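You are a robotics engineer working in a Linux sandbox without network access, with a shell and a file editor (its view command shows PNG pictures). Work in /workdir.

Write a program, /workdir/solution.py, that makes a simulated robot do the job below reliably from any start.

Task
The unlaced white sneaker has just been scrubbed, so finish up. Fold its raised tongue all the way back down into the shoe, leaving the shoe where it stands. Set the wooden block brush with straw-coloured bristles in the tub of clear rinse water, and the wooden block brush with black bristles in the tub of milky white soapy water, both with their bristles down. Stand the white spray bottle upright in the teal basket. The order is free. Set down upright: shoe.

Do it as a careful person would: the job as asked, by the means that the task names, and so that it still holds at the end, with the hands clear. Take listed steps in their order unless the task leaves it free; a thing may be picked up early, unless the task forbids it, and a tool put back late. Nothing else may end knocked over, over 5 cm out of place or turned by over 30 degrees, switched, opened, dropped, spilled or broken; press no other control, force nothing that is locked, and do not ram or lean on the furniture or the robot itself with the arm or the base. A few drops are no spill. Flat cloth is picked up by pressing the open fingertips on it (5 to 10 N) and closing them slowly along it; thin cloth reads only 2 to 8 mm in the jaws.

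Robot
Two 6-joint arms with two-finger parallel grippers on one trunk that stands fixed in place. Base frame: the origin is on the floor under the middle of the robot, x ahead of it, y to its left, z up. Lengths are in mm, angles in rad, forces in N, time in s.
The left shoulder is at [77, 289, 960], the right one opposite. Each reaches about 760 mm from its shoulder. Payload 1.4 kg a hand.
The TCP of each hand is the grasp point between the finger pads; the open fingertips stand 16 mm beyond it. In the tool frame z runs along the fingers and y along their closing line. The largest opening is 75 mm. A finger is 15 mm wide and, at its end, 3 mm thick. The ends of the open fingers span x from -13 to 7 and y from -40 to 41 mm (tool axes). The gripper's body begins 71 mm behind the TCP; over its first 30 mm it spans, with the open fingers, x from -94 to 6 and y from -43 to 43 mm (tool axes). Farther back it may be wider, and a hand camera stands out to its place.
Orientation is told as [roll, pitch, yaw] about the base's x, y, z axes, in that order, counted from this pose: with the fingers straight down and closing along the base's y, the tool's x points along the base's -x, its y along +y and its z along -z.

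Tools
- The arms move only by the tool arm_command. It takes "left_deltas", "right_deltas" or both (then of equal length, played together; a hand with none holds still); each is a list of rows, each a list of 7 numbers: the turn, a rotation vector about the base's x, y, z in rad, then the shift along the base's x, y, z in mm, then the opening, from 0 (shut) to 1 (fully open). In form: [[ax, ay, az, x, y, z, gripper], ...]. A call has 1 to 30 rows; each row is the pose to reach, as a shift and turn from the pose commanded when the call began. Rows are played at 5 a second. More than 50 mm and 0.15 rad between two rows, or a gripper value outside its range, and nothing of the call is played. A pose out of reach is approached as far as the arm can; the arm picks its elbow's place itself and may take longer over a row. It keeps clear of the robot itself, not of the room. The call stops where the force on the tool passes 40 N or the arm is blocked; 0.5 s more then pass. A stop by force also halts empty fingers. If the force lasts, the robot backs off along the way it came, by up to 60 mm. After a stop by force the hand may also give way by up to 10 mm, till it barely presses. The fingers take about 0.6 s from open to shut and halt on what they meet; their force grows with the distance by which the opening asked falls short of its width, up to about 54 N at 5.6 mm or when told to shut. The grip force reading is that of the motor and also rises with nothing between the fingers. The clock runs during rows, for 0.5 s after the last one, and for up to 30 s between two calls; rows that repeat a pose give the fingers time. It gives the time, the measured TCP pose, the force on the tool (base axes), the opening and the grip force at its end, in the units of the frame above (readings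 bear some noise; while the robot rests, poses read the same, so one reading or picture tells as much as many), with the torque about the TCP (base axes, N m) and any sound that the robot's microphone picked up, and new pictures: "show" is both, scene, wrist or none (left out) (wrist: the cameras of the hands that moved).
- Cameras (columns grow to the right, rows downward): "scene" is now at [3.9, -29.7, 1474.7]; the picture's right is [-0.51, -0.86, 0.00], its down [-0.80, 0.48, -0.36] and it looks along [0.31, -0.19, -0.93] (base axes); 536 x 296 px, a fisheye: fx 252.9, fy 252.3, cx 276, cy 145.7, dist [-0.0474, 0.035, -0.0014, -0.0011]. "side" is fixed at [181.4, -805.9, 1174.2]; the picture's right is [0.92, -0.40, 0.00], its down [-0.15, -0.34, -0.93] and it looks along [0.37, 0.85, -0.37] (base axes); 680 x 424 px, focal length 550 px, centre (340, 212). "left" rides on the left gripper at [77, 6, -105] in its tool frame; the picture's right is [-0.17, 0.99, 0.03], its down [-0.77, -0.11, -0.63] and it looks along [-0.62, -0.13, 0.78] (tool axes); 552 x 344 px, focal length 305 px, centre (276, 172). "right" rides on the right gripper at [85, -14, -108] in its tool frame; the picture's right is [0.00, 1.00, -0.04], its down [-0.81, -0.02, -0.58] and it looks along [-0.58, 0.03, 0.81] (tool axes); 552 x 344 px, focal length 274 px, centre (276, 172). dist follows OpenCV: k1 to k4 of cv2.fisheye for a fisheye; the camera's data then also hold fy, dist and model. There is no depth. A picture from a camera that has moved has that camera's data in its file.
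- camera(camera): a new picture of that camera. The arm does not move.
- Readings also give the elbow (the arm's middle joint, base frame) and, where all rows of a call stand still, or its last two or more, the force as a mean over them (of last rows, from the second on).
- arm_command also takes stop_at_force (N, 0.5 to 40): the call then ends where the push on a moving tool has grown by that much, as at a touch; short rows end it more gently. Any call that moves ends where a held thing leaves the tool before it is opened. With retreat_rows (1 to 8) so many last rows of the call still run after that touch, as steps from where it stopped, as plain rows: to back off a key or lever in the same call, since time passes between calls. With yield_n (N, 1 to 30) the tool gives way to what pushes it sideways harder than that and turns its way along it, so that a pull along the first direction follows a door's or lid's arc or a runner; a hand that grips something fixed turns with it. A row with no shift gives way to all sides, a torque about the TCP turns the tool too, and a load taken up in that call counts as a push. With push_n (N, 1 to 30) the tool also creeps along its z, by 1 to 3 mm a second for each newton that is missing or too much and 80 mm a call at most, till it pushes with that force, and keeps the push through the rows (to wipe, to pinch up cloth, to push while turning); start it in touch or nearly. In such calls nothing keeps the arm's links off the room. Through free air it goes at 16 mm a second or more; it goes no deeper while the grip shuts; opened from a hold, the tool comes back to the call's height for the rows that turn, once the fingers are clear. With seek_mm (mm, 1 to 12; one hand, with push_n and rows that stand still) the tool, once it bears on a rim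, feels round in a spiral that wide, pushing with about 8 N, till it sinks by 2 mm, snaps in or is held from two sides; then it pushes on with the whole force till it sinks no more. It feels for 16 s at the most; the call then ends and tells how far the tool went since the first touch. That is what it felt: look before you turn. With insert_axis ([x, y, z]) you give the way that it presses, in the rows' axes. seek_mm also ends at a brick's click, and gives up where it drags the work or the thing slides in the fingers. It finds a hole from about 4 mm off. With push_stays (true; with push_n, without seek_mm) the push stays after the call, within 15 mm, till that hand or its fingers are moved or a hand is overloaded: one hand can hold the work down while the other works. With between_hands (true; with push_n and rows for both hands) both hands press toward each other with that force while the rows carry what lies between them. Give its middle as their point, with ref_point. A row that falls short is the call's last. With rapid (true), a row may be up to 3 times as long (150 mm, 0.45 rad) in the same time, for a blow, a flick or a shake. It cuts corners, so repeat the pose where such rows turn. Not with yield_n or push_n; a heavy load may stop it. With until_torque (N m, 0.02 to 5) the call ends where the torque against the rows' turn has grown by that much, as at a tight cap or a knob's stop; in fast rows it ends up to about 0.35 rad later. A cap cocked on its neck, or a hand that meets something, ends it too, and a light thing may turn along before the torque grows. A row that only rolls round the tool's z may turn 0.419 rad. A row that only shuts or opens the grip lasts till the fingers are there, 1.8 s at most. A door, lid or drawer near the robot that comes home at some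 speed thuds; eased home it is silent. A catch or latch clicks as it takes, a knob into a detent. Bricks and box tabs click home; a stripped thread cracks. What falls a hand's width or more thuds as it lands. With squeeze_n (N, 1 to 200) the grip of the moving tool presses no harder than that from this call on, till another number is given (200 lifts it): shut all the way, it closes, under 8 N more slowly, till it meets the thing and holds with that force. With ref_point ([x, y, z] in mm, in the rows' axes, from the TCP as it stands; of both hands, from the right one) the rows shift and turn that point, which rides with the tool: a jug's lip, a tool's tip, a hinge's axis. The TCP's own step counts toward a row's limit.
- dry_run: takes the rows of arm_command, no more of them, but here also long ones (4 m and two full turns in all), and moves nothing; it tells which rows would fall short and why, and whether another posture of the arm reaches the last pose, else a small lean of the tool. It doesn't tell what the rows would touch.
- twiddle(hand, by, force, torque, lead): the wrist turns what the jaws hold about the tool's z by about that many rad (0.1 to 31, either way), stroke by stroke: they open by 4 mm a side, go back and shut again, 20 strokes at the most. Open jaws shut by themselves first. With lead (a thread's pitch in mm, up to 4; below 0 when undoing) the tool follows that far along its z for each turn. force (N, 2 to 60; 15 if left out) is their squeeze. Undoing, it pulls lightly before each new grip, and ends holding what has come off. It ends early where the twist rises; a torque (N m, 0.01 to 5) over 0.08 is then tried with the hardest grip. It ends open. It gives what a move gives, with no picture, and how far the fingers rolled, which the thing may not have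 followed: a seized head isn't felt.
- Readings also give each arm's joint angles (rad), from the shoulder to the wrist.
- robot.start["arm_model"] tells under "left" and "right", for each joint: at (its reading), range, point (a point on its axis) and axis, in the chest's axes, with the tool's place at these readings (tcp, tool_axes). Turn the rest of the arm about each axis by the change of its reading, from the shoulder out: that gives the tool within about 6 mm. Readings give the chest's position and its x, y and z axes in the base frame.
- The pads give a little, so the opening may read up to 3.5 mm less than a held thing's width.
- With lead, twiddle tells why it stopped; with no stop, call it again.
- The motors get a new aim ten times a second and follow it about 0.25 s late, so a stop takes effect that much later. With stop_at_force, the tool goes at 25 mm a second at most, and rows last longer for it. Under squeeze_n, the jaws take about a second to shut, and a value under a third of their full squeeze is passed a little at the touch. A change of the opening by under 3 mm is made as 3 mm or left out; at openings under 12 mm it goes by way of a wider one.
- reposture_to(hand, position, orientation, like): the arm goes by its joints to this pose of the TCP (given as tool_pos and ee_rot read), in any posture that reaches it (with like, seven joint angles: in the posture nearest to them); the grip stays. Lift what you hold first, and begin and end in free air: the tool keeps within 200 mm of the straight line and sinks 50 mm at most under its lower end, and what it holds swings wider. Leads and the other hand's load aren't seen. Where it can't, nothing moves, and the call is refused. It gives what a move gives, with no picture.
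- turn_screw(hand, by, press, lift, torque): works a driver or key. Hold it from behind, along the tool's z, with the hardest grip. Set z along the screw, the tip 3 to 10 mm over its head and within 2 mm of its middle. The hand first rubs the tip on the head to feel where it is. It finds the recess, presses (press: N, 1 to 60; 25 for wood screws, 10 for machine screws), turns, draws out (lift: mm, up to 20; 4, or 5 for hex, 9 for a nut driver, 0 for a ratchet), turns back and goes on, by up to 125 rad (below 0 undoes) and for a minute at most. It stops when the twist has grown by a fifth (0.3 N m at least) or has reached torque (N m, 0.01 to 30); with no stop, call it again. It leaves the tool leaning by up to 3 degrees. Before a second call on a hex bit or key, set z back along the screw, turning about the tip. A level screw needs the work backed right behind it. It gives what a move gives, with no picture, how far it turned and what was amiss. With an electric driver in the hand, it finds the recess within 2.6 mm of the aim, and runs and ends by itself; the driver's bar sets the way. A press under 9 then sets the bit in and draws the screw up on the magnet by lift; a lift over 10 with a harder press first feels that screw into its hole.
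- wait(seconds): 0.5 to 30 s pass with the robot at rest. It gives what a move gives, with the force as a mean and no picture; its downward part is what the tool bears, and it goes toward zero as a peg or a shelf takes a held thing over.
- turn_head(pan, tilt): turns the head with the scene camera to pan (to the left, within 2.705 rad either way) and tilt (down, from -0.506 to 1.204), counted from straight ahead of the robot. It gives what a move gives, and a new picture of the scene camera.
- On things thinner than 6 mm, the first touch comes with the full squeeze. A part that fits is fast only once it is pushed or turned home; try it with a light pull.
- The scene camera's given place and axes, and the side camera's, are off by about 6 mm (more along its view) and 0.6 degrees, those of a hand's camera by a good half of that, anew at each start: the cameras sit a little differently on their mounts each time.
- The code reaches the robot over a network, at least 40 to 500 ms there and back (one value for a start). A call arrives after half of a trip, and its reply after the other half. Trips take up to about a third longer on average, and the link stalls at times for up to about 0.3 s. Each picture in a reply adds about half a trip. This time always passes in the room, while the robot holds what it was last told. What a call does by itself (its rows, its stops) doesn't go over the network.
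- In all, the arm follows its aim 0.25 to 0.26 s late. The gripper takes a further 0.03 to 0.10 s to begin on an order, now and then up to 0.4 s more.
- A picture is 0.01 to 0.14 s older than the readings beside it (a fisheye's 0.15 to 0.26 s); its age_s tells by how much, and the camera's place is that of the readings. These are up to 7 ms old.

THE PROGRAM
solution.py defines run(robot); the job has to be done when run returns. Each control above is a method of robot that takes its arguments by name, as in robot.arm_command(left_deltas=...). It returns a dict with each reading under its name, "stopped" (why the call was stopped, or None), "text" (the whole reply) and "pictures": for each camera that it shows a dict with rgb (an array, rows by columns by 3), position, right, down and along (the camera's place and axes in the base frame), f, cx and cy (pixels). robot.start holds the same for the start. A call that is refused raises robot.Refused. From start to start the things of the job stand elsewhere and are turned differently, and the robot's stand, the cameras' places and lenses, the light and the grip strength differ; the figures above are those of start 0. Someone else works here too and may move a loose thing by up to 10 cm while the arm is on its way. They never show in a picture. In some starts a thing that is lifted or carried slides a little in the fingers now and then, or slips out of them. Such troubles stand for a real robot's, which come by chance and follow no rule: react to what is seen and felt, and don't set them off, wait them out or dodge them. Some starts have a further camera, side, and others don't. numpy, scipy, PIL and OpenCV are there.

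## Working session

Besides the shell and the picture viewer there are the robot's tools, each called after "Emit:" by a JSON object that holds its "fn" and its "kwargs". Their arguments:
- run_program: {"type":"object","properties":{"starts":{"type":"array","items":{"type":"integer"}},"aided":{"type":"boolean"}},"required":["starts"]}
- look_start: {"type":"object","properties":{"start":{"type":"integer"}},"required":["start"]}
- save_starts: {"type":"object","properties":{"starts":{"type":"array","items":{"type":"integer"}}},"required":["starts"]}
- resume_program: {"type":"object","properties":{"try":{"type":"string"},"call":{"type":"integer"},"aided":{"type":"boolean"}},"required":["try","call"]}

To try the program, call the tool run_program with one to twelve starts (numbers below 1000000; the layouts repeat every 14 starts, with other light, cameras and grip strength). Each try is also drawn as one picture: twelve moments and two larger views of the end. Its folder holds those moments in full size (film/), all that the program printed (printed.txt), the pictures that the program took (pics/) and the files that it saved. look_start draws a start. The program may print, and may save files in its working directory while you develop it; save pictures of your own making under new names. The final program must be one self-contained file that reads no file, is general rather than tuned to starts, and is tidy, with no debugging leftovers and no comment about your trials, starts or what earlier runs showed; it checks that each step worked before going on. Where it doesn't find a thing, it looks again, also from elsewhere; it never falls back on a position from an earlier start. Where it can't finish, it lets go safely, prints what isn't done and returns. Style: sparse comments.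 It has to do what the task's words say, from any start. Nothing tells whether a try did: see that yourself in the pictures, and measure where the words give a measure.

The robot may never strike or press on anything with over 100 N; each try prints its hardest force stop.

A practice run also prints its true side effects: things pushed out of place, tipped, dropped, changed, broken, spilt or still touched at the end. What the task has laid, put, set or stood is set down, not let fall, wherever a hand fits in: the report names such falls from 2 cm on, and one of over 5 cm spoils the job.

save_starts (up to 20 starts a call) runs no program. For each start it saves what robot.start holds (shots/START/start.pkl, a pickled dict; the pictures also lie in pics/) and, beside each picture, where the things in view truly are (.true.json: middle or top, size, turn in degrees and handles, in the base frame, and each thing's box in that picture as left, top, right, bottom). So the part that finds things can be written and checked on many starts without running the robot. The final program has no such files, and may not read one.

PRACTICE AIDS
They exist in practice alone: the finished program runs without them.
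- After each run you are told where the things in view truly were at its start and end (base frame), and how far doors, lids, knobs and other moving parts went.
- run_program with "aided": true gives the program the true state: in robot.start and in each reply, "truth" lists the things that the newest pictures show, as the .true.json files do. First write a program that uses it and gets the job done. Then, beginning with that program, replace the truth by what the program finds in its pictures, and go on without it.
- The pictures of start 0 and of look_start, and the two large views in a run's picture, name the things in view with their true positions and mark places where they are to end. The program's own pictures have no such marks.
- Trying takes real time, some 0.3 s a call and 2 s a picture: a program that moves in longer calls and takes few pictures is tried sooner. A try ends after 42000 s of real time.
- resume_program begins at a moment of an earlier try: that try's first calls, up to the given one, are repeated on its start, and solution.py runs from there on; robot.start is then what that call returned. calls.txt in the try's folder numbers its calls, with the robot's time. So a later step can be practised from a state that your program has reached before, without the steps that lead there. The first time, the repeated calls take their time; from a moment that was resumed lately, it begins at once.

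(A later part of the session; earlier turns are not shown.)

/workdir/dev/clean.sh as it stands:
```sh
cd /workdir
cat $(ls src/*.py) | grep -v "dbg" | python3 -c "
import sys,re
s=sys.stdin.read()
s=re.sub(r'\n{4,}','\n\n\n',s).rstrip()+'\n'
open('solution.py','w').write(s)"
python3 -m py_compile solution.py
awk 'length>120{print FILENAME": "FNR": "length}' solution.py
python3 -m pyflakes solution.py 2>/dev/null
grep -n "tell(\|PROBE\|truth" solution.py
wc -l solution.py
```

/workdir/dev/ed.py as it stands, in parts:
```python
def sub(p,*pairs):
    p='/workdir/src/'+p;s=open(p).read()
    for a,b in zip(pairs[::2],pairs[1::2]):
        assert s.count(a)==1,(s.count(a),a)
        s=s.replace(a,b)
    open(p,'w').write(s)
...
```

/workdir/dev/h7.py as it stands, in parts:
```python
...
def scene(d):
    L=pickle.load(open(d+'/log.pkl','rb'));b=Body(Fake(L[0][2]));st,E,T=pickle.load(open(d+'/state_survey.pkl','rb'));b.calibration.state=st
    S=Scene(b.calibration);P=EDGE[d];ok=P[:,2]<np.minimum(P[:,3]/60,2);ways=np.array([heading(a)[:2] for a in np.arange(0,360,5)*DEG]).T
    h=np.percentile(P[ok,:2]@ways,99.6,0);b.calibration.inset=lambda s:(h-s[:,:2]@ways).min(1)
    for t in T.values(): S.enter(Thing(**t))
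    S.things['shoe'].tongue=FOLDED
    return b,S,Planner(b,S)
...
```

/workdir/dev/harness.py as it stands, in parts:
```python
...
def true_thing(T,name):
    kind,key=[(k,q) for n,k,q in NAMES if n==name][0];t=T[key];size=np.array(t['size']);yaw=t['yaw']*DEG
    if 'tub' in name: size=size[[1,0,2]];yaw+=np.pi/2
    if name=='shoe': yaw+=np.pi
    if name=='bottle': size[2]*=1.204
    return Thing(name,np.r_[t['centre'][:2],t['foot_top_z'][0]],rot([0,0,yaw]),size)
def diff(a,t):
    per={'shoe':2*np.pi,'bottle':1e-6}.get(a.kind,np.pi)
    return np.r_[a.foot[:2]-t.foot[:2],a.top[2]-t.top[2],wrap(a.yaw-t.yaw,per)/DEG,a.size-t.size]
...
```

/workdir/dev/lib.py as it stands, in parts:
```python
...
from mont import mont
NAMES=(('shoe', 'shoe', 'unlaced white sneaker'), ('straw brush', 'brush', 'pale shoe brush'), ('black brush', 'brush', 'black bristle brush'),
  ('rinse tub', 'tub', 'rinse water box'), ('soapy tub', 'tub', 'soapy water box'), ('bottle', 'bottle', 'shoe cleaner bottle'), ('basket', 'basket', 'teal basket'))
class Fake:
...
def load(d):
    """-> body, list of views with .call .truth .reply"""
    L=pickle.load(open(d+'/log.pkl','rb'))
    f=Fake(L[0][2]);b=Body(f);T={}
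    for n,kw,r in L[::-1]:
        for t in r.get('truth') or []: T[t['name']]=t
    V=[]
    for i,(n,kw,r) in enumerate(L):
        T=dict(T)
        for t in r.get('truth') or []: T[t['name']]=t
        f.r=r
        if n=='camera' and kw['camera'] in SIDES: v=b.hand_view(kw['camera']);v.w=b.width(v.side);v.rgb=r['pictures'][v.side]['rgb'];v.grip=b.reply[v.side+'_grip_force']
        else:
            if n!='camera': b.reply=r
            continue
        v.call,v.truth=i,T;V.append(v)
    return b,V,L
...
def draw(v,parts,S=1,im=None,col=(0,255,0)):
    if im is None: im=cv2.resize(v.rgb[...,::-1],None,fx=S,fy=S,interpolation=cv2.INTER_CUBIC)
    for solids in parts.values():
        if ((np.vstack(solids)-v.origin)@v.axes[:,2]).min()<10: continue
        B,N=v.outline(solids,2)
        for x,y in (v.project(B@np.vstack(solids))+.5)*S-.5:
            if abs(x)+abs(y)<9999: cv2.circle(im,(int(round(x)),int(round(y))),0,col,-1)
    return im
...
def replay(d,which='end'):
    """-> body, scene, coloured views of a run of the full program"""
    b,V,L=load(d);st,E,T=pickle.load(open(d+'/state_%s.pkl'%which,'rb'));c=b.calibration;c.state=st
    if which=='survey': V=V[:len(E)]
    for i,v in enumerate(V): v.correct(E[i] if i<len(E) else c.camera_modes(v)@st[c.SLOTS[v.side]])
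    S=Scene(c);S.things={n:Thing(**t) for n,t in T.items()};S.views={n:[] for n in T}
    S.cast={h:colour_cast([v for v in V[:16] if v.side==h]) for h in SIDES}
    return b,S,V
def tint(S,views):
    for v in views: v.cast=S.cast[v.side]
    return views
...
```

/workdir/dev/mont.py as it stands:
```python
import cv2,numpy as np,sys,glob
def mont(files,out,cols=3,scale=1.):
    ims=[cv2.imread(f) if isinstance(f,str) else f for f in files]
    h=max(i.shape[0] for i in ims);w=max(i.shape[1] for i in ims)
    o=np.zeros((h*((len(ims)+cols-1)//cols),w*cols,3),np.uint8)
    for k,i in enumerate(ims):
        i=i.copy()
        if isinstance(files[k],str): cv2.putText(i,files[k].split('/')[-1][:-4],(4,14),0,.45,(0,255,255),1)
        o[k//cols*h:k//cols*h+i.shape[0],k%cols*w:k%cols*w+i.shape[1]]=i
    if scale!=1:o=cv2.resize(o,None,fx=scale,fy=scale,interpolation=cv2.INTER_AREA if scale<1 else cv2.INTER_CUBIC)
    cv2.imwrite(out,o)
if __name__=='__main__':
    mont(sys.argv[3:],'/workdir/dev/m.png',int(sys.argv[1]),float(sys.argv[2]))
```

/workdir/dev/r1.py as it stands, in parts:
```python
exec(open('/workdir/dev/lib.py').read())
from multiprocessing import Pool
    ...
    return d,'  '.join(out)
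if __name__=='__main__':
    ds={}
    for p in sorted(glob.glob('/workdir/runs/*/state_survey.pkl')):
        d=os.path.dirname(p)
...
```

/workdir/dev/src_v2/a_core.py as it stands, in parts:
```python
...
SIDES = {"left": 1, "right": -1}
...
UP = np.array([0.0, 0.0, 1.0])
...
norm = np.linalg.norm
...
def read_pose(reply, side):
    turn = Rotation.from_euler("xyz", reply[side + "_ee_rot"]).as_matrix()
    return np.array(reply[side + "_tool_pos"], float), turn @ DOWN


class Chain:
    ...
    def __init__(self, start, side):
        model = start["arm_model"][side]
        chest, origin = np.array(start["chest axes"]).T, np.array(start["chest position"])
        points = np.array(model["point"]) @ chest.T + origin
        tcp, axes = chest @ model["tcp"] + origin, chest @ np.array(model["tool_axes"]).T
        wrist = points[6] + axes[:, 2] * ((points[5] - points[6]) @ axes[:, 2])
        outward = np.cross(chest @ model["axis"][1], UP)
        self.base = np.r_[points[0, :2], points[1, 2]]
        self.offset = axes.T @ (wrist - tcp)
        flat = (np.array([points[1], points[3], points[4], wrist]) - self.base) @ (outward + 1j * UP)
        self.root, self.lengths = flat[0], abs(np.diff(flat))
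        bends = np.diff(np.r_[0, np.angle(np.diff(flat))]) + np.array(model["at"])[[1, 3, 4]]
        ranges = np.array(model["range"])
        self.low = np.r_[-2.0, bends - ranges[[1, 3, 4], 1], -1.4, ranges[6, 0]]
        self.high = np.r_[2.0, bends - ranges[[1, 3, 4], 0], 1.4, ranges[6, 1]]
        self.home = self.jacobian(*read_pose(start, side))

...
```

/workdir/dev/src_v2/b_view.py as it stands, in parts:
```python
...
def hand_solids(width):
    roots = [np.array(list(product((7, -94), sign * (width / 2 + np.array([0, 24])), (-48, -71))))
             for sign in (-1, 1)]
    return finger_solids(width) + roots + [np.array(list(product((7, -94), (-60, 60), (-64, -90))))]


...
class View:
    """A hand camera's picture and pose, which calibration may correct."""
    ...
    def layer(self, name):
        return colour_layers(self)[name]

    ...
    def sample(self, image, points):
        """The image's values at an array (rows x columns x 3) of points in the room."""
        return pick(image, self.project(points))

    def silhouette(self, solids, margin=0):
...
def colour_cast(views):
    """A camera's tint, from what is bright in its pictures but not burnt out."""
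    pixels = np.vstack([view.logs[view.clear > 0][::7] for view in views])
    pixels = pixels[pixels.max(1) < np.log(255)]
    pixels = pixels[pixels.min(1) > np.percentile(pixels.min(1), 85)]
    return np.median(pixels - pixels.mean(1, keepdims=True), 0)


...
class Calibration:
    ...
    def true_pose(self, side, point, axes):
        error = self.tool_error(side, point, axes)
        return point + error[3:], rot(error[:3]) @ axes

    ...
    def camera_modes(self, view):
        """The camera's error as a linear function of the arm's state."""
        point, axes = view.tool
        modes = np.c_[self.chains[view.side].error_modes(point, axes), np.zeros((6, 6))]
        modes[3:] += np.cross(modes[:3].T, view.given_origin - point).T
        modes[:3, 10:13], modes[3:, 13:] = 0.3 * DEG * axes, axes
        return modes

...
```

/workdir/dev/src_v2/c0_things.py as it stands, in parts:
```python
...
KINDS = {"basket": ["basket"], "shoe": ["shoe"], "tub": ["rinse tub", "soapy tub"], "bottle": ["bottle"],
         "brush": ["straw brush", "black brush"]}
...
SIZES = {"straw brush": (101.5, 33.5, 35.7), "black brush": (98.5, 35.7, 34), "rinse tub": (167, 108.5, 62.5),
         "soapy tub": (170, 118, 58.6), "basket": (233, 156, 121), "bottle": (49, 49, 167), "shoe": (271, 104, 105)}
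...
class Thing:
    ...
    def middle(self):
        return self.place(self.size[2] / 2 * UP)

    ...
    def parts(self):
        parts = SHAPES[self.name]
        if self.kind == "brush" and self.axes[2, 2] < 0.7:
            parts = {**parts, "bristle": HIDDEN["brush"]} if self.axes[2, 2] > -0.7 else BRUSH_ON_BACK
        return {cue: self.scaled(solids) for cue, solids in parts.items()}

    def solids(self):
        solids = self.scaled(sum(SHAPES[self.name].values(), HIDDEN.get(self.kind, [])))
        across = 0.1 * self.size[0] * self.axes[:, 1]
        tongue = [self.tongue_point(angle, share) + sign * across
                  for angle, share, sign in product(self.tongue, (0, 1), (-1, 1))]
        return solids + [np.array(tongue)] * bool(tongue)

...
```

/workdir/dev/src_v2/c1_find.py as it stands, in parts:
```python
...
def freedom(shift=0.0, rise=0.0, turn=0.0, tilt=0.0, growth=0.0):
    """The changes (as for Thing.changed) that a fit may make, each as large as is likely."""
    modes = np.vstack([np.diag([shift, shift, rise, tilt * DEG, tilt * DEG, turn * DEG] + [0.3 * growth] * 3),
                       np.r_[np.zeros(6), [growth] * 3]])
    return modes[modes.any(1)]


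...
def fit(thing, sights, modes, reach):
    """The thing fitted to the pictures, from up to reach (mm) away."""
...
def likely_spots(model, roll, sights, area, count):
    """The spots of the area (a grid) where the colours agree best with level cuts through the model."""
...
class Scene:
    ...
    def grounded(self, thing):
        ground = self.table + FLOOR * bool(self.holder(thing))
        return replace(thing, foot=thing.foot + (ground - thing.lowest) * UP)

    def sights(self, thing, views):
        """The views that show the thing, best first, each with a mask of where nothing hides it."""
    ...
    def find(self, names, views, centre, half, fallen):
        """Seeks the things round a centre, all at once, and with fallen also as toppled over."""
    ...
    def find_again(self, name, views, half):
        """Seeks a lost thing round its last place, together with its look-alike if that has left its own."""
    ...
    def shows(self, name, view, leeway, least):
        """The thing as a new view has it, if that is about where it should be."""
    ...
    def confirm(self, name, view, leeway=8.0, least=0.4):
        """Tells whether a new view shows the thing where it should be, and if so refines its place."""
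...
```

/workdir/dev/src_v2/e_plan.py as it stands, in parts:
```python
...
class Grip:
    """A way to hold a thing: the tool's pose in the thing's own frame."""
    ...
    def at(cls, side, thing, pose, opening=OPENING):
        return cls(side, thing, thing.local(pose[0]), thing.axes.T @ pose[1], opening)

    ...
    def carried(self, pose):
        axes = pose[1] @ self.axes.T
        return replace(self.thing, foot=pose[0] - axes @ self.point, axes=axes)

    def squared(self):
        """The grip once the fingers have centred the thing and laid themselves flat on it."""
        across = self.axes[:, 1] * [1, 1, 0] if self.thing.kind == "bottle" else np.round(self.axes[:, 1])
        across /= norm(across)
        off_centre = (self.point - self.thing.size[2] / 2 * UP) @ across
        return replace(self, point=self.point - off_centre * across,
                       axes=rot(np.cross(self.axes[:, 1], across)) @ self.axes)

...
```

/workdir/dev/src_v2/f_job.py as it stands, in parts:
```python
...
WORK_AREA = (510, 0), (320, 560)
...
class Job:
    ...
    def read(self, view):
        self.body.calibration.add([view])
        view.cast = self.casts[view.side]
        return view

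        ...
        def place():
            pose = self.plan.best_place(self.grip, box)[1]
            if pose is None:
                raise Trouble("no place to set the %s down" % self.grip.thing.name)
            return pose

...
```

View /workdir/dev/q218.png

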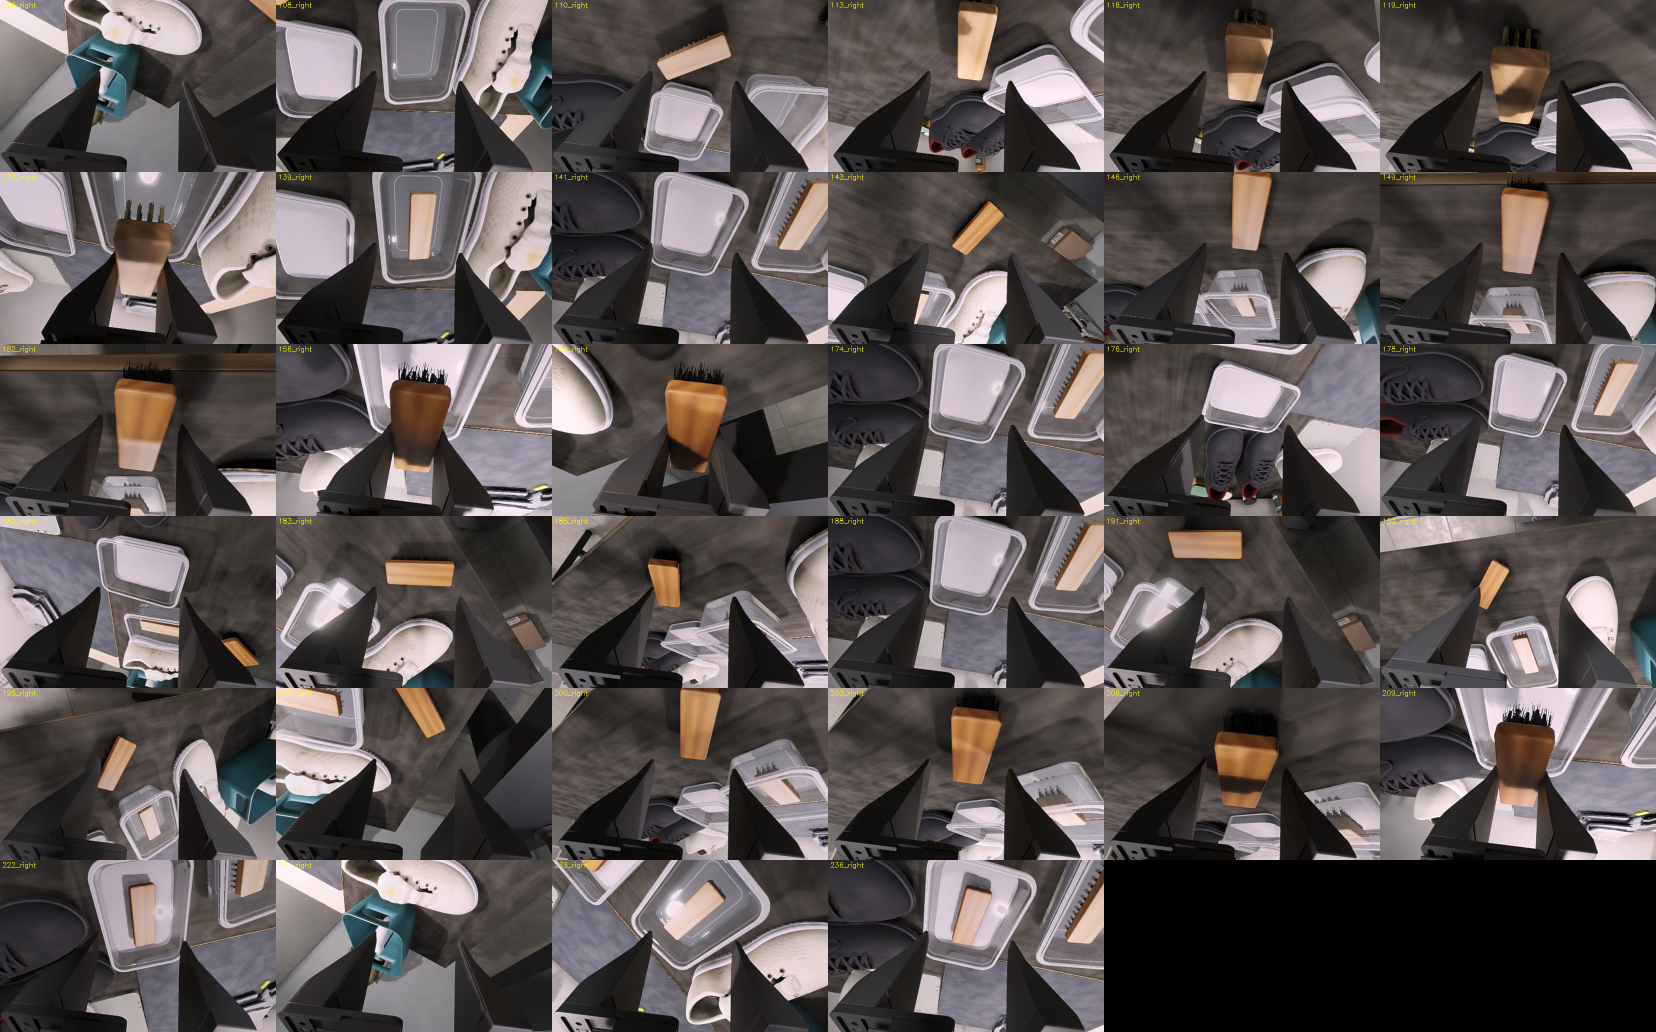

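View /workdir/dev/q221.png

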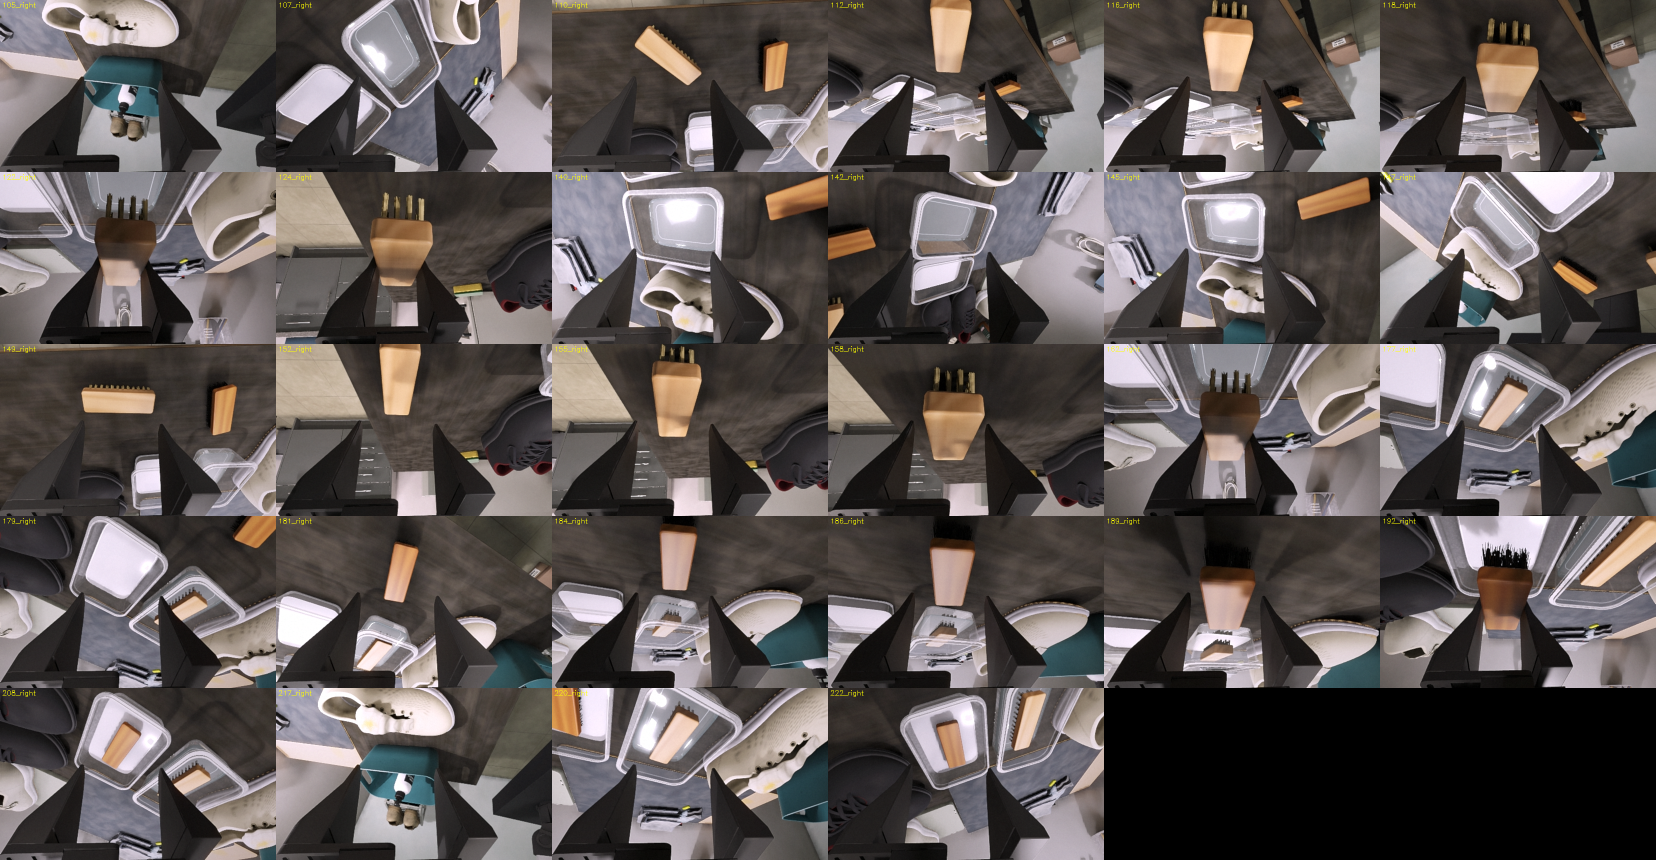

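```bash
cd /workdir && cat > dev/r2.py <<'E'
exec(open('/workdir/dev/lib.py').read())
import json
from multiprocessing import Pool
def pictures(d,start):
    """views of an unaided run, rebuilt from its saved pictures"""
    out=[]
    for p in sorted(glob.glob(d+'/pics/*.png')):
        n=os.path.basename(p)[:-4];side=n.split('_')[1]
        if n.startswith('000'): continue
        pic=json.load(open(p[:-4]+'.json'));pic['rgb']=cv2.imread(p)[...,::-1].copy()
        p0=start['pictures'][side];P,A=read_pose(start,side)
        C0=np.array([p0[k] for k in('right','down','along')]).T;C=np.array([pic[k] for k in('right','down','along')]).T
        u,_,w=np.linalg.svd(C@C0.T@A);A1=u@w
        P1=np.array(pic['position'])-A1@(A.T@(np.array(p0['position'])-P))
        out.append((n,pic,side,(P1,A1)))
    return out
def view_of(x,width=75):
    n,pic,side,(P,A)=x;v=View(pic,side,(P,A));v.n=n
    v.clear[v.silhouette([P+s@A.T for s in hand_solids(width)],13)]=0
    return v
def begin(s,run='028'):
    start=pickle.load(open('/workdir/runs/029_start%d/log.pkl'%s,'rb'))[0][2]
    f=Fake(start);f.Refused=KeyError;J=Job(f);X=pictures('/workdir/runs/%s_start%d'%(run,s),start)
    V=[view_of(x) for x in X[:16]];J.body.calibration.begin(V)
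    J.casts={h:colour_cast([v for v in V if v.side==h]) for h in SIDES}
    for v in V: v.cast=J.casts[v.side]
    for names in KINDS.values(): J.scene.find(names,V,*WORK_AREA,fallen=False)
    return J,{x[0][:3]:x for x in X}
def one(a):
    s,box,brush,look,before,held=a
    J,X=begin(s);S=J.scene;o=[]
    S.confirm(box,J.read(view_of(X[look])))
    for k in before: S.confirm(brush,J.read(view_of(X[k])),10,0.35)
    grip=Grip.at('right',S.things.pop(brush),J.body.calibration.true_pose('right',*X[before[-1]][3])).squared()
    v=view_of(X[held],grip.width);pose=J.body.calibration.true_pose('right',*X[held][3])
    v.clear[v.silhouette(grip.carried(pose).solids(),25)]=0
    J.read(v);t=S.grounded(S.things[box]);sights=S.sights(t,[v])
    c=J.body.calibration
    o.append('%d extra view error %s'%(s,(v.error-c.camera_modes(v)@c.state[c.SLOTS['right']])*np.r_[[57.3]*3,1,1,1]))
    im=draw(v,t.parts(),2)
    for lee in (8,12,20):
        seen=fit(t,sights,freedom(lee,2,lee/2),1.3*lee);o.append('lee %d score %.2f shift %s'%(lee,seen.score,seen.middle-t.middle))
    im=draw(v,seen.parts(),2,im,(0,0,255));m=cv2.resize(sights[0][1],None,fx=2,fy=2)==0;im[m]=im[m]//2
    cv2.imwrite('/workdir/dev/fa%d.png'%s,im)
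    return '\n'.join(o)
if __name__=='__main__':
    with Pool(2) as P:
        for o in P.imap(one,[(218,'soapy tub','black brush','141',['143','146','149','152'],'156'),(221,'rinse tub','straw brush','107',['110','112','116','118'],'122')]): print(o)
    mont(['/workdir/dev/fa218.png','/workdir/dev/fa221.png'],'/workdir/dev/fa.png',2,0.8)
E
export OMP_NUM_THREADS=1 OPENBLAS_NUM_THREADS=1; time python3 dev/r2.py
for d in runs/01[6-8]* runs/02[0-79]*; do [ -f $d/dbg.txt ] && grep -v "^   #" $d/dbg.txt | grep -B1 "^  load\|MISHAP the .*\(tub\|basket\) is not" | grep "shows .*\(tub\|basket\)" | sed "s|^|${d#runs/}|"; done | python3 -c "
import sys,re,math
L=[(math.hypot(*map(float,re.search(r'\[(.*)\]',l).group(1).split()[:2])),l.strip()) for l in sys.stdin]
print(len(L))
for x in sorted(L)[::-1][:14]: print('%.1f'%x[0],x[1])"
```

```text
91
19.2 021_start2  shows basket 0.61 [19.1  1.4  2.1] 0.67
17.0 016_start100  shows basket 0.61 [16.9  1.5  2.4] 1.37
14.5 027_start112  shows rinse tub 0.82 [ 4.3 13.8 -0.1] 2.05
12.5 021_start104  shows rinse tub 0.64 [-12.5  -0.4  -1.3] 0.10
9.7 025_start108  shows soapy tub 0.15 [ 6.7 -7.   0.1] -10.81
7.6 027_start100  shows basket 0.60 [ 7.3 -2.2  1.1] -0.68
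7.6 022_start111  shows basket 0.64 [ 6.2  4.4 -2.3] -1.18
7.2 021_start9  shows basket 0.76 [ 7.2 -0.5 -0.7] -0.19
7.1 016_start111  shows basket 0.62 [ 5.9  4.  -2.4] -1.11
6.6 022_start100  shows basket 0.58 [ 6.5 -1.1  0.9] -0.84
6.2 029_start212  shows basket 0.65 [6.2 0.7 0.2] -0.14
6.0 017_start114  shows basket 0.48 [ 6.  -0.6  0.1] -0.23
5.9 017_start114  shows rinse tub 0.64 [ 4.4  4.  -0.2] -0.65
5.9 022_start111  shows rinse tub 0.67 [-5.9 -0.7 -0.9] 0.10multiprocessing.pool.RemoteTraceback: 
"""
Traceback (most recent call last):
  File "/workdir/dev/r2.py", line 43, in one
    im=draw(v,seen.parts(),2,im,(0,0,255));m=cv2.resize(sights[0][1],None,fx=2,fy=2)==0;im[m]=im[m]//2
                                                        ~~~~~~^^^
IndexError: list index out of range
"""

The above exception was the direct cause of the following exception:

Traceback (most recent call last):
  File "/workdir/dev/r2.py", line 48, in <module>
    for o in P.imap(one,[(218,'soapy tub','black brush','141',['143','146','149','152'],'156'),(221,'rinse tub','straw brush','107',['110','112','116','118'],'122')]): print(o)
             ~~~~~~^^^^^^^^^^^^^^^^^^^^^^^^^^^^^^^^^^^^^^^^^^^^^^^^^^^^^^^^^^^^^^^^^^^^^^^^^^^^^^^^^^^^^^^^^^^^^^^^^^^^^^^^^^^^^^^^^^^^^^^^^^^^^^^^^^^^^^^^^^^^^^^^^^^
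IndexError: list index out of range

real	0m36.951s
user	1m9.890s
sys	0m1.500s
```

View /workdir/dev/fa.png

```text
The path /workdir/dev/fa.png does not exist. Please provide a valid path.
```

```bash
cd /workdir && python3 - <<'E'
s=open('dev/r2.py').read()
s=s.replace("m=cv2.resize(sights[0][1],None,fx=2,fy=2)==0","m=cv2.resize(sights[0][1] if sights else v.clear,None,fx=2,fy=2)==0")
s=s.replace("    im=draw(v,t.parts(),2)\n","""    im=draw(v,t.parts(),2)
    for dz in (-2,-1,0,1,2):
        q=replace(t,foot=t.foot+dz*UP);o.append('dz %d sights %d share %.3f'%(dz,len(S.sights(q,[v])),v.sample(v.clear,np.vstack(q.solids())[None]).mean()))
    o.append('ungrounded dz %.2f sights %d'%(S.things[box].foot[2]-t.foot[2],len(S.sights(S.things[box],[v]))))
""")
s=s.replace("seen=fit(t,sights,","seen=fit(t,sights or [(v,v.clear)],")
open('dev/r2.py','w').write(s)
E
export OMP_NUM_THREADS=1 OPENBLAS_NUM_THREADS=1; time python3 dev/r2.py
```

```text
218 extra view error [ 0.1 -0.1  0.1  0.5  0.4 -0.7]
dz -2 sights 1 share 0.104
dz -1 sights 0 share 0.094
dz 0 sights 0 share 0.083
dz 1 sights 0 share 0.083
dz 2 sights 0 share 0.083
ungrounded dz -1.62 sights 0
lee 8 score 0.89 shift [-0.9  1.4 -1.8]
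lee 12 score 0.88 shift [-1.3  1.5 -1.8]
lee 20 score 0.89 shift [-1.8  1.6 -1.8]
221 extra view error [-0.  0.  0. -0.  0.  0.]
dz -2 sights 0 share 0.083
dz -1 sights 0 share 0.073
dz 0 sights 0 share 0.073
dz 1 sights 0 share 0.073
dz 2 sights 0 share 0.073
ungrounded dz 0.78 sights 0
lee 8 score 0.81 shift [-0.3  2.7  0.2]
lee 12 score 0.82 shift [-0.5  2.7  0.2]
lee 20 score 0.82 shift [0.  2.8 0.2]
real	0m37.239s
user	1m7.404s
sys	0m1.327s
```

View /workdir/dev/fa.png

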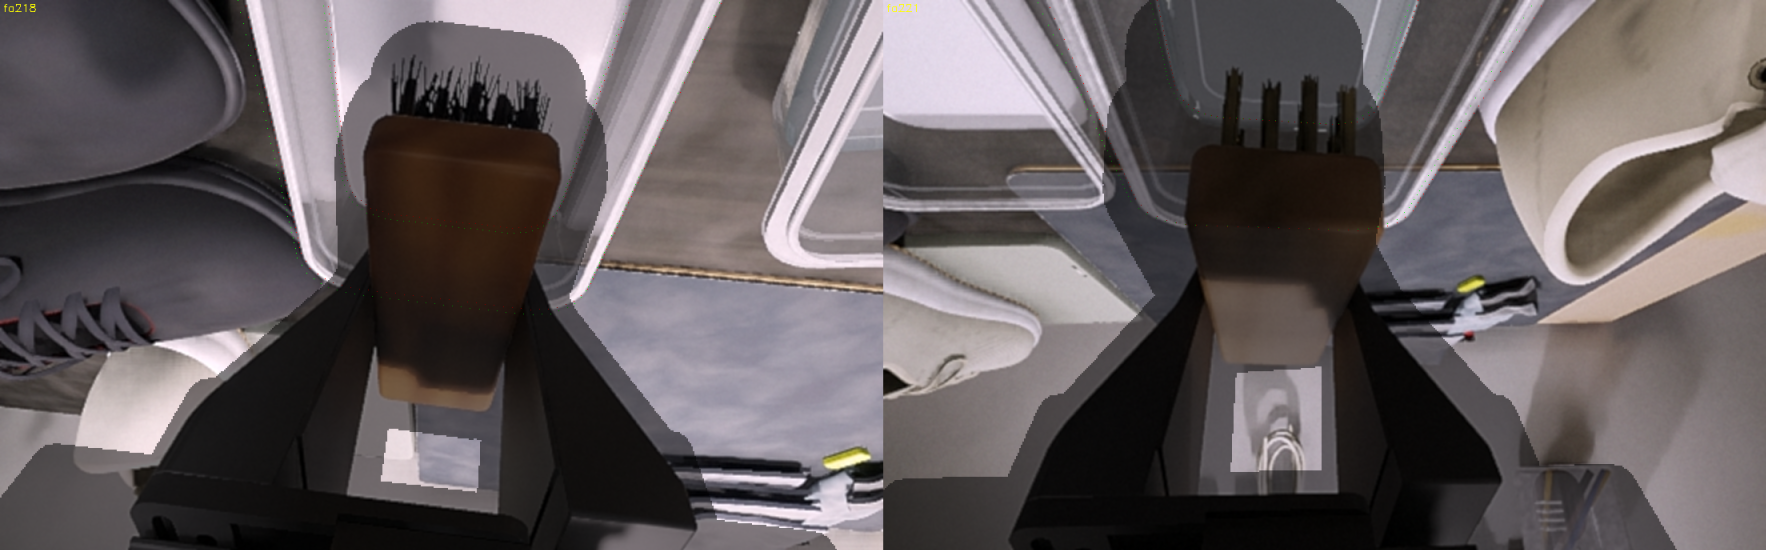

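```bash
cd /workdir && cat dev/ed.py; grep -n "def check_load" -A20 src/f_job.py; grep -n "def locate" -A20 src/f_job.py; grep -n "def candidates" -A48 src/c1_find.py
```

```text
def sub(p,*pairs):
    p='/workdir/src/'+p;s=open(p).read()
    for a,b in zip(pairs[::2],pairs[1::2]):
        assert s.count(a)==1,(s.count(a),a)
        s=s.replace(a,b)
    open(p,'w').write(s)
def between(p,a,b,new):
    p='/workdir/src/'+p;s=open(p).read();i=s.index(a);j=s.index(b,i) if b else len(s)
    open(p,'w').write(s[:i]+new+s[j:])
153:    def check_load(self, box):
154-        """Looks whether the held thing has slid in the fingers, and whether its container is still below."""
155-        grip, view = self.grip, self.body.hand_view(self.grip.side)
156-        clear = view.clear.copy()
157-        view.clear[view.silhouette(grip.carried(self.body.pose(grip.side)).solids(), 25)] = 0
158-        self.read(view)
159-        if box and self.scene.sights(box, [view]) and not self.scene.shows(box.name, view, 20, 0.15):
160-            self.scene.lost.add(box.name)
161-            raise Trouble("the %s is not where it was" % box.name)
162-        point, axes = self.body.pose(grip.side)
163-        thing, modes = grip.carried((point, axes)), np.zeros((4, 9))
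164-        modes[:3, :3] = axes.T * [[5], [1], [5]]
165-        modes[3, :6] = 4 * DEG * np.r_[np.cross(axes[:, 1], thing.middle - point), axes[:, 1]]
166-        seen = fit(thing, [(view, clear)], modes, 12)
167-        dbg('  load', seen.score, seen.middle - thing.middle, rotvec(seen.axes @ thing.axes.T) @ axes[:, 1] / DEG)
168-        if seen.score > 0.4 and apart((seen.middle, seen.axes), (thing.middle, thing.axes)) > 7:
169-            self.grip = replace(Grip.at(grip.side, seen, (point, axes)), thing=grip.thing)
170-
171-    def press_down(self, side, lowest):
172-        """Lowers the hand in small steps until it no longer follows; gives the height it has got to."""
173-        def lag():
94:    def locate(self, name):
95-        """Looks at a thing anew; if it is not where it was, seeks it nearby and then all over the table."""
96-        if name not in self.scene.things:
97-            self.survey()
98-            if name not in self.scene.things:
99-                raise DeadEnd("the %s was not found" % name)
100-        thing = self.scene.things[name]
101-        distance = 230 + thing.size.max() / 3
102-        views = [self.look_at(thing.middle, distance)]
103-        if name in self.scene.lost or not self.scene.confirm(name, views[0], 8 if self.scene.views[name] else 14):
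104-            self.scene.lost.add(name)
105-            views += [self.look_at(thing.middle, distance + 60, turn, 35 * DEG) for turn in (-1.2, 0, 1.2)]
106-            if not self.scene.find_again(name, views, 200):
107-                views += [self.read(view) for view in self.tour()]
108-                if not self.scene.find_again(name, views, 360):
109-                    raise DeadEnd("the %s was not found again" % name)
110-        self.tell(name)  #dbg
111-        return self.scene.things[name]
112-
113-    def expect(self, side, name, refine=False):
114-        """Checks from where the hand is that a thing has not been moved."""
230:    def candidates(self, name, views, area, fallen):
231-        """The believable fits of a thing in an area."""
232-        known = self.things.get(name)
233-        model = known or Thing(name, np.zeros(3), np.eye(3), np.array(SIZES[name]) * self.table / USUAL_TABLE,
234-                               RAISED * (name == "shoe"))
235-        masks = [solid for other in self.others(model) for solid in other.solids()
236-                 if other.kind not in WALLS or SHAPES[other.name].keys() & SHAPES[name].keys()]
237-        free = [(view, view.clear & ~view.silhouette(masks)) for view in views]
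238-        found = []
239-        for roll in np.radians([0] + self.ROLLS.get(model.kind, []) * fallen):
240-            fits = []
241-            for spot in likely_spots(model, roll, free, area, 5):
242-                if any(thing.score > 0.55 and thing.covers(spot) for thing in fits):
243-                    continue
244-                guess = sweep(model, roll, self.sights(model.rested(spot, 0, roll), views)[:5], spot)
245-                sights = self.sights(guess, views)
246-                modes = freedom(8, 1.5, 6, 5 * bool(roll), 0.03 * (not known))
247-                guesses = [replace(guess, size=guess.size * scale) for scale in ([1] if known else [0.95, 1, 1.05])]
248-                guesses += [guess.upended()] * bool(name == "bottle" and roll > 80 * DEG)
249-                trials = [self.weighed(fit(self.grounded(guess), sights, modes, 9), sights) for guess in guesses]
250-                fits.append(max(trials, key=lambda trial: trial.score))
251-            dbg('  fits', name, roll, *['%.2f@%d,%d' % (t.score, *t.middle[:2]) for t in fits])
252-            found += [thing for thing in fits if self.believable(thing, self.sights(thing, views))
253-                      and not any(thing.clashes(other) for other in self.others(thing))]
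254-        return found
255-
256-    def find(self, names, views, centre, half, fallen):
257-        """Seeks the things round a centre, all at once, and with fallen also as toppled over."""
258-        area = table_grid(centre[:2], half, 4, self.table)
259-        options = [self.candidates(name, views, area, fallen) + [None] for name in names]
260-        choices = [[thing for thing in choice if thing] for choice in product(*options)]
261-        choices = [choice for choice in choices if not any(a.clashes(b) for a, b in combinations(choice, 2))]
262-        for thing in max(choices, key=lambda choice: sum(thing.score for thing in choice)):
263-            self.enter(thing, views)
264-
265-    def find_again(self, name, views, half):
266-        """Seeks a lost thing round its last place, together with its look-alike if that has left its own."""
267-        thing = self.things[name]
268-        for other in self.others(thing):
269-            sights = self.sights(other, views)
270-            if other.kind == thing.kind and sights and fit(other, sights, freedom(8, 2, 4), 10).score < 0.3:
271-                self.lost.add(other.name)
272-        self.find([each for each in KINDS[thing.kind] if each in self.lost], views, thing.middle, half, fallen=True)
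273-        return name not in self.lost
274-
275-    def shows(self, name, view, leeway, least):
276-        """The thing as a new view has it, if that is about where it should be."""
277-        thing = self.grounded(self.things[name])
278-        sights = self.sights(thing, [view])
```

```bash
cd /workdir && diff -rq src dev/src_v2; python3 - <<'E'
exec(open('/workdir/dev/ed.py').read())
sub('c1_find.py',
"likely_spots(model, roll, free, area, 5):","likely_spots(model, roll, free, area, 5 if roll else 10):",
'''    def find_again(self, name, views, half):
        """Seeks a lost thing round its last place, together with its look-alike if that has left its own."""''',
'''    def find_again(self, name, views, centre, half):
        """Seeks a lost thing round a centre, together with its look-alike if that has left its place."""''',
"if each in self.lost], views, thing.middle, half, fallen=True)","if each in self.lost], views, centre, half, fallen=True)")
sub('f_job.py',
"self.scene.find_again(name, views, 200):","self.scene.find_again(name, views, thing.middle, 200):",
"if not self.scene.find_again(name, views, 360):","if not any(self.scene.find_again(name, views, *area) for area in ((thing.middle, 360), WORK_AREA)):",
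'''        if box and self.scene.sights(box, [view]) and not self.scene.shows(box.name, view, 20, 0.15):
''','''        in_sight = box and self.scene.sights(self.scene.grounded(box), [view])
        if in_sight and not (self.scene.shows(box.name, view, 10, 0.4) or self.scene.shows(box.name, view, 20, 0.15)):
''')
E
cat > dev/r3.py <<'E'
exec(open('/workdir/dev/r2.py').read().split("def one(a)")[0])
def one(d):
    if d==212:
        J,X=begin(212)
        return 'unaided 212','  '.join('%s %.2f@%d,%d'%(n[:6],t.score,*t.middle[:2]) for n,t in J.scene.things.items())
    b,S,V=replay(d,'survey');V=tint(S,V[:16]);T=V[0].truth;S.things={};t0=time.process_time()
    for names in KINDS.values(): S.find(names,V,*WORK_AREA,fallen=False)
    out=['%s %s'%(n[:6],'%.2f/%.0f'%(S.things[n].score,norm(diff(S.things[n],true_thing(T,n))[:2])) if n in S.things else 'MISSING') for n in SIZES]
    View.layer.cache_clear()
    return d.split('/')[-1],'  '.join(out)+'  cpu %.0f'%(time.process_time()-t0)
if __name__=='__main__':
    ds={}
    for p in sorted(glob.glob('/workdir/runs/*/state_survey.pkl')):
        d=os.path.dirname(p)
        if d.split('/')[-1]>='015': ds[d.split('start')[-1]]=d
    with Pool(2) as P:
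        for d,o in P.imap(one,[212]+list(ds.values())): print(d,o,flush=True)
E
export OMP_NUM_THREADS=1 OPENBLAS_NUM_THREADS=1; time python3 dev/r3.py
```

```text
unaided 212 basket 0.68@662,219  shoe 0.59@594,0  rinse  0.62@709,-297  soapy  0.50@702,-142  bottle 0.62@398,244  straw  0.82@514,-273  black  0.97@465,-196
027_start100 straw  0.70/1  black  0.89/1  rinse  0.55/0  soapy  0.65/1  basket 0.74/1  bottle 0.62/1  shoe 0.56/0  cpu 41
016_start101 straw  0.92/1  black  0.91/1  rinse  0.80/0  soapy  0.84/2  basket 0.70/1  bottle 0.62/1  shoe 0.53/1  cpu 42
027_start102 straw  0.85/7  black  0.93/7  rinse  0.75/7  soapy  0.72/11  basket 0.76/8  bottle 0.60/7  shoe 0.66/7  cpu 38
022_start103 straw  0.98/2  black  0.90/2  rinse  0.85/1  soapy  0.88/2  basket 0.69/2  bottle 0.67/2  shoe 0.66/1  cpu 37
021_start104 straw  1.04/3  black  0.78/3  rinse  0.86/3  soapy  0.90/3  basket 0.77/1  bottle 0.55/3  shoe 0.66/2  cpu 39
021_start105 straw  1.03/1  black  1.03/1  rinse  0.65/1  soapy  0.78/1  basket 0.63/3  bottle 0.65/0  shoe 0.57/1  cpu 37
022_start106 straw  0.98/2  black  0.94/2  rinse  0.75/2  soapy  0.85/1  basket 0.68/1  bottle 0.57/1  shoe 0.61/1  cpu 40
027_start107 straw  0.94/1  black  0.92/1  rinse  0.72/2  soapy  0.80/2  basket 0.72/3  bottle 0.58/2  shoe 0.57/1  cpu 39
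026_start108 straw  0.73/3  black  0.29/20  rinse  0.66/4  soapy  0.84/4  basket 0.68/2  bottle 0.38/2  shoe 0.62/2  cpu 39
016_start109 straw  1.03/1  black  0.92/1  rinse  0.68/3  soapy  0.69/6  basket 0.66/1  bottle 0.61/1  shoe 0.59/0  cpu 37
016_start110 straw  1.00/7  black  0.97/6  rinse  0.81/8  soapy  0.83/7  basket 0.69/7  bottle 0.54/5  shoe 0.65/7  cpu 35
022_start111 straw  0.87/1  black  0.93/1  rinse  0.58/2  soapy  0.69/2  basket 0.63/2  bottle 0.61/1  shoe 0.59/1  cpu 39
027_start112 straw  0.96/8  black  0.95/5  rinse  0.82/9  soapy  0.87/8  basket 0.69/7  bottle 0.60/6  shoe 0.59/7  cpu 38
016_start113 straw  0.95/3  black  0.88/3  rinse  0.71/8  soapy  0.85/5  basket 0.80/6  bottle 0.60/3  shoe 0.62/4  cpu 36
017_start114 straw  0.84/1  black  0.96/1  rinse  0.68/3  soapy  0.84/3  basket 0.71/4  bottle 0.60/2  shoe 0.55/2  cpu 37
017_start115 straw  1.02/0  black  0.95/1  rinse  0.82/1  soapy  0.83/1  basket 0.69/1  bottle 0.62/1  shoe 0.54/0  cpu 41
017_start120 straw  0.99/1  black  0.90/1  rinse  0.81/0  soapy  0.90/0  basket 0.67/1  bottle 0.56/1  shoe 0.60/1  cpu 37
022_start129 straw  1.05/1  black  0.89/1  rinse  0.88/1  soapy  0.90/2  basket 0.71/1  bottle 0.66/1  shoe 0.53/0  cpu 42
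021_start130 straw  0.95/3  black  0.96/3  rinse  0.82/3  soapy  0.77/7  basket 0.74/1  bottle 0.61/1  shoe 0.63/2  cpu 37
018_start131 straw  0.97/3  black  0.92/3  rinse  0.70/8  soapy  0.84/4  basket 0.74/3  bottle 0.62/3  shoe 0.67/3  cpu 40
018_start134 straw  0.98/2  black  1.02/1  rinse  0.75/0  soapy  0.88/1  basket 0.63/2  bottle 0.56/2  shoe 0.62/1  cpu 37
018_start136 straw  1.00/5  black  0.87/5  rinse  0.86/6  soapy  0.87/6  basket 0.72/3  bottle 0.56/4  shoe 0.66/4  cpu 38
018_start137 straw  1.01/1  black  0.90/1  rinse  0.69/2  soapy  0.80/2  basket 0.67/1  bottle 0.61/1  shoe 0.58/0  cpu 41
021_start205 straw  0.94/2  black  0.97/2  rinse  0.57/2  soapy  0.60/2  basket 0.66/3  bottle 0.54/2  shoe 0.55/2  cpu 37
021_start2 straw  0.87/1  black  0.96/1  rinse  0.56/0  soapy  0.73/2  basket 0.69/1  bottle 0.66/1  shoe 0.54/1  cpu 38
021_start4 straw  1.01/3  black  0.93/3  rinse  0.81/4  soapy  0.76/8  basket 0.71/3  bottle 0.62/1  shoe 0.65/2  cpu 35
021_start9 straw  0.97/0  black  0.95/1  rinse  0.69/2  soapy  0.77/2  basket 0.71/4  bottle 0.59/2  shoe 0.58/1  cpu 38
Still running in the background as job /tmp/bash_jobs.1000/7ec14658adef (pid 12606).
```

```bash
cd /workdir && while [ ! -f /tmp/bash_jobs.1000/7ec14658adef/rc ]; do sleep 3; done; tail -3 /tmp/bash_jobs.1000/7ec14658adef/stdout
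export OMP_NUM_THREADS=1 OPENBLAS_NUM_THREADS=1; python3 - <<'E'
exec(open('/workdir/dev/r2.py').read().split("def one(a)")[0])
_ls=likely_spots
def likely_spots(m,r,s,a,c): return _ls(m,r,s,a,5)
J,X=begin(212)
print('old limit:','  '.join('%s %.2f@%d,%d'%(n[:6],t.score,*t.middle[:2]) for n,t in J.scene.things.items()))
E
sh dev/clean.sh; diff dev/solution_v2.py solution.py
```

```text
029_start212 straw  0.82/0  black  0.97/0  rinse  0.62/3  soapy  0.55/6  basket 0.68/2  bottle 0.61/1  shoe 0.59/1  cpu 41
029_start218 straw  0.96/2  black  0.99/1  rinse  0.73/0  soapy  0.88/1  basket 0.71/1  bottle 0.59/1  shoe 0.61/1  cpu 34
029_start221 straw  1.02/2  black  0.87/2  rinse  0.79/4  soapy  0.89/3  basket 0.70/3  bottle 0.60/1  shoe 0.59/1  cpu 39
old limit: basket 0.68@662,219  shoe 0.59@594,0  rinse  0.62@709,-297  soapy  0.50@702,-142  bottle 0.62@398,244  straw  0.82@514,-273  black  0.97@465,-196
1642 solution.py
898c898
<             for spot in likely_spots(model, roll, free, area, 5):
---
>             for spot in likely_spots(model, roll, free, area, 5 if roll else 10):
921,922c921,922
<     def find_again(self, name, views, half):
<         """Seeks a lost thing round its last place, together with its look-alike if that has left its own."""
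---
>     def find_again(self, name, views, centre, half):
>         """Seeks a lost thing round a centre, together with its look-alike if that has left its place."""
928c928
<         self.find([each for each in KINDS[thing.kind] if each in self.lost], views, thing.middle, half, fallen=True)
---
>         self.find([each for each in KINDS[thing.kind] if each in self.lost], views, centre, half, fallen=True)
1414c1414
<             if not self.scene.find_again(name, views, 200):
---
>             if not self.scene.find_again(name, views, thing.middle, 200):
1416c1416
<                 if not self.scene.find_again(name, views, 360):
---
>                 if not any(self.scene.find_again(name, views, *area) for area in ((thing.middle, 360), WORK_AREA)):
1464c1464,1465
<         if box and self.scene.sights(box, [view]) and not self.scene.shows(box.name, view, 20, 0.15):
---
>         in_sight = box and self.scene.sights(self.scene.grounded(box), [view])
>         if in_sight and not (self.scene.shows(box.name, view, 10, 0.4) or self.scene.shows(box.name, view, 20, 0.15)):
```

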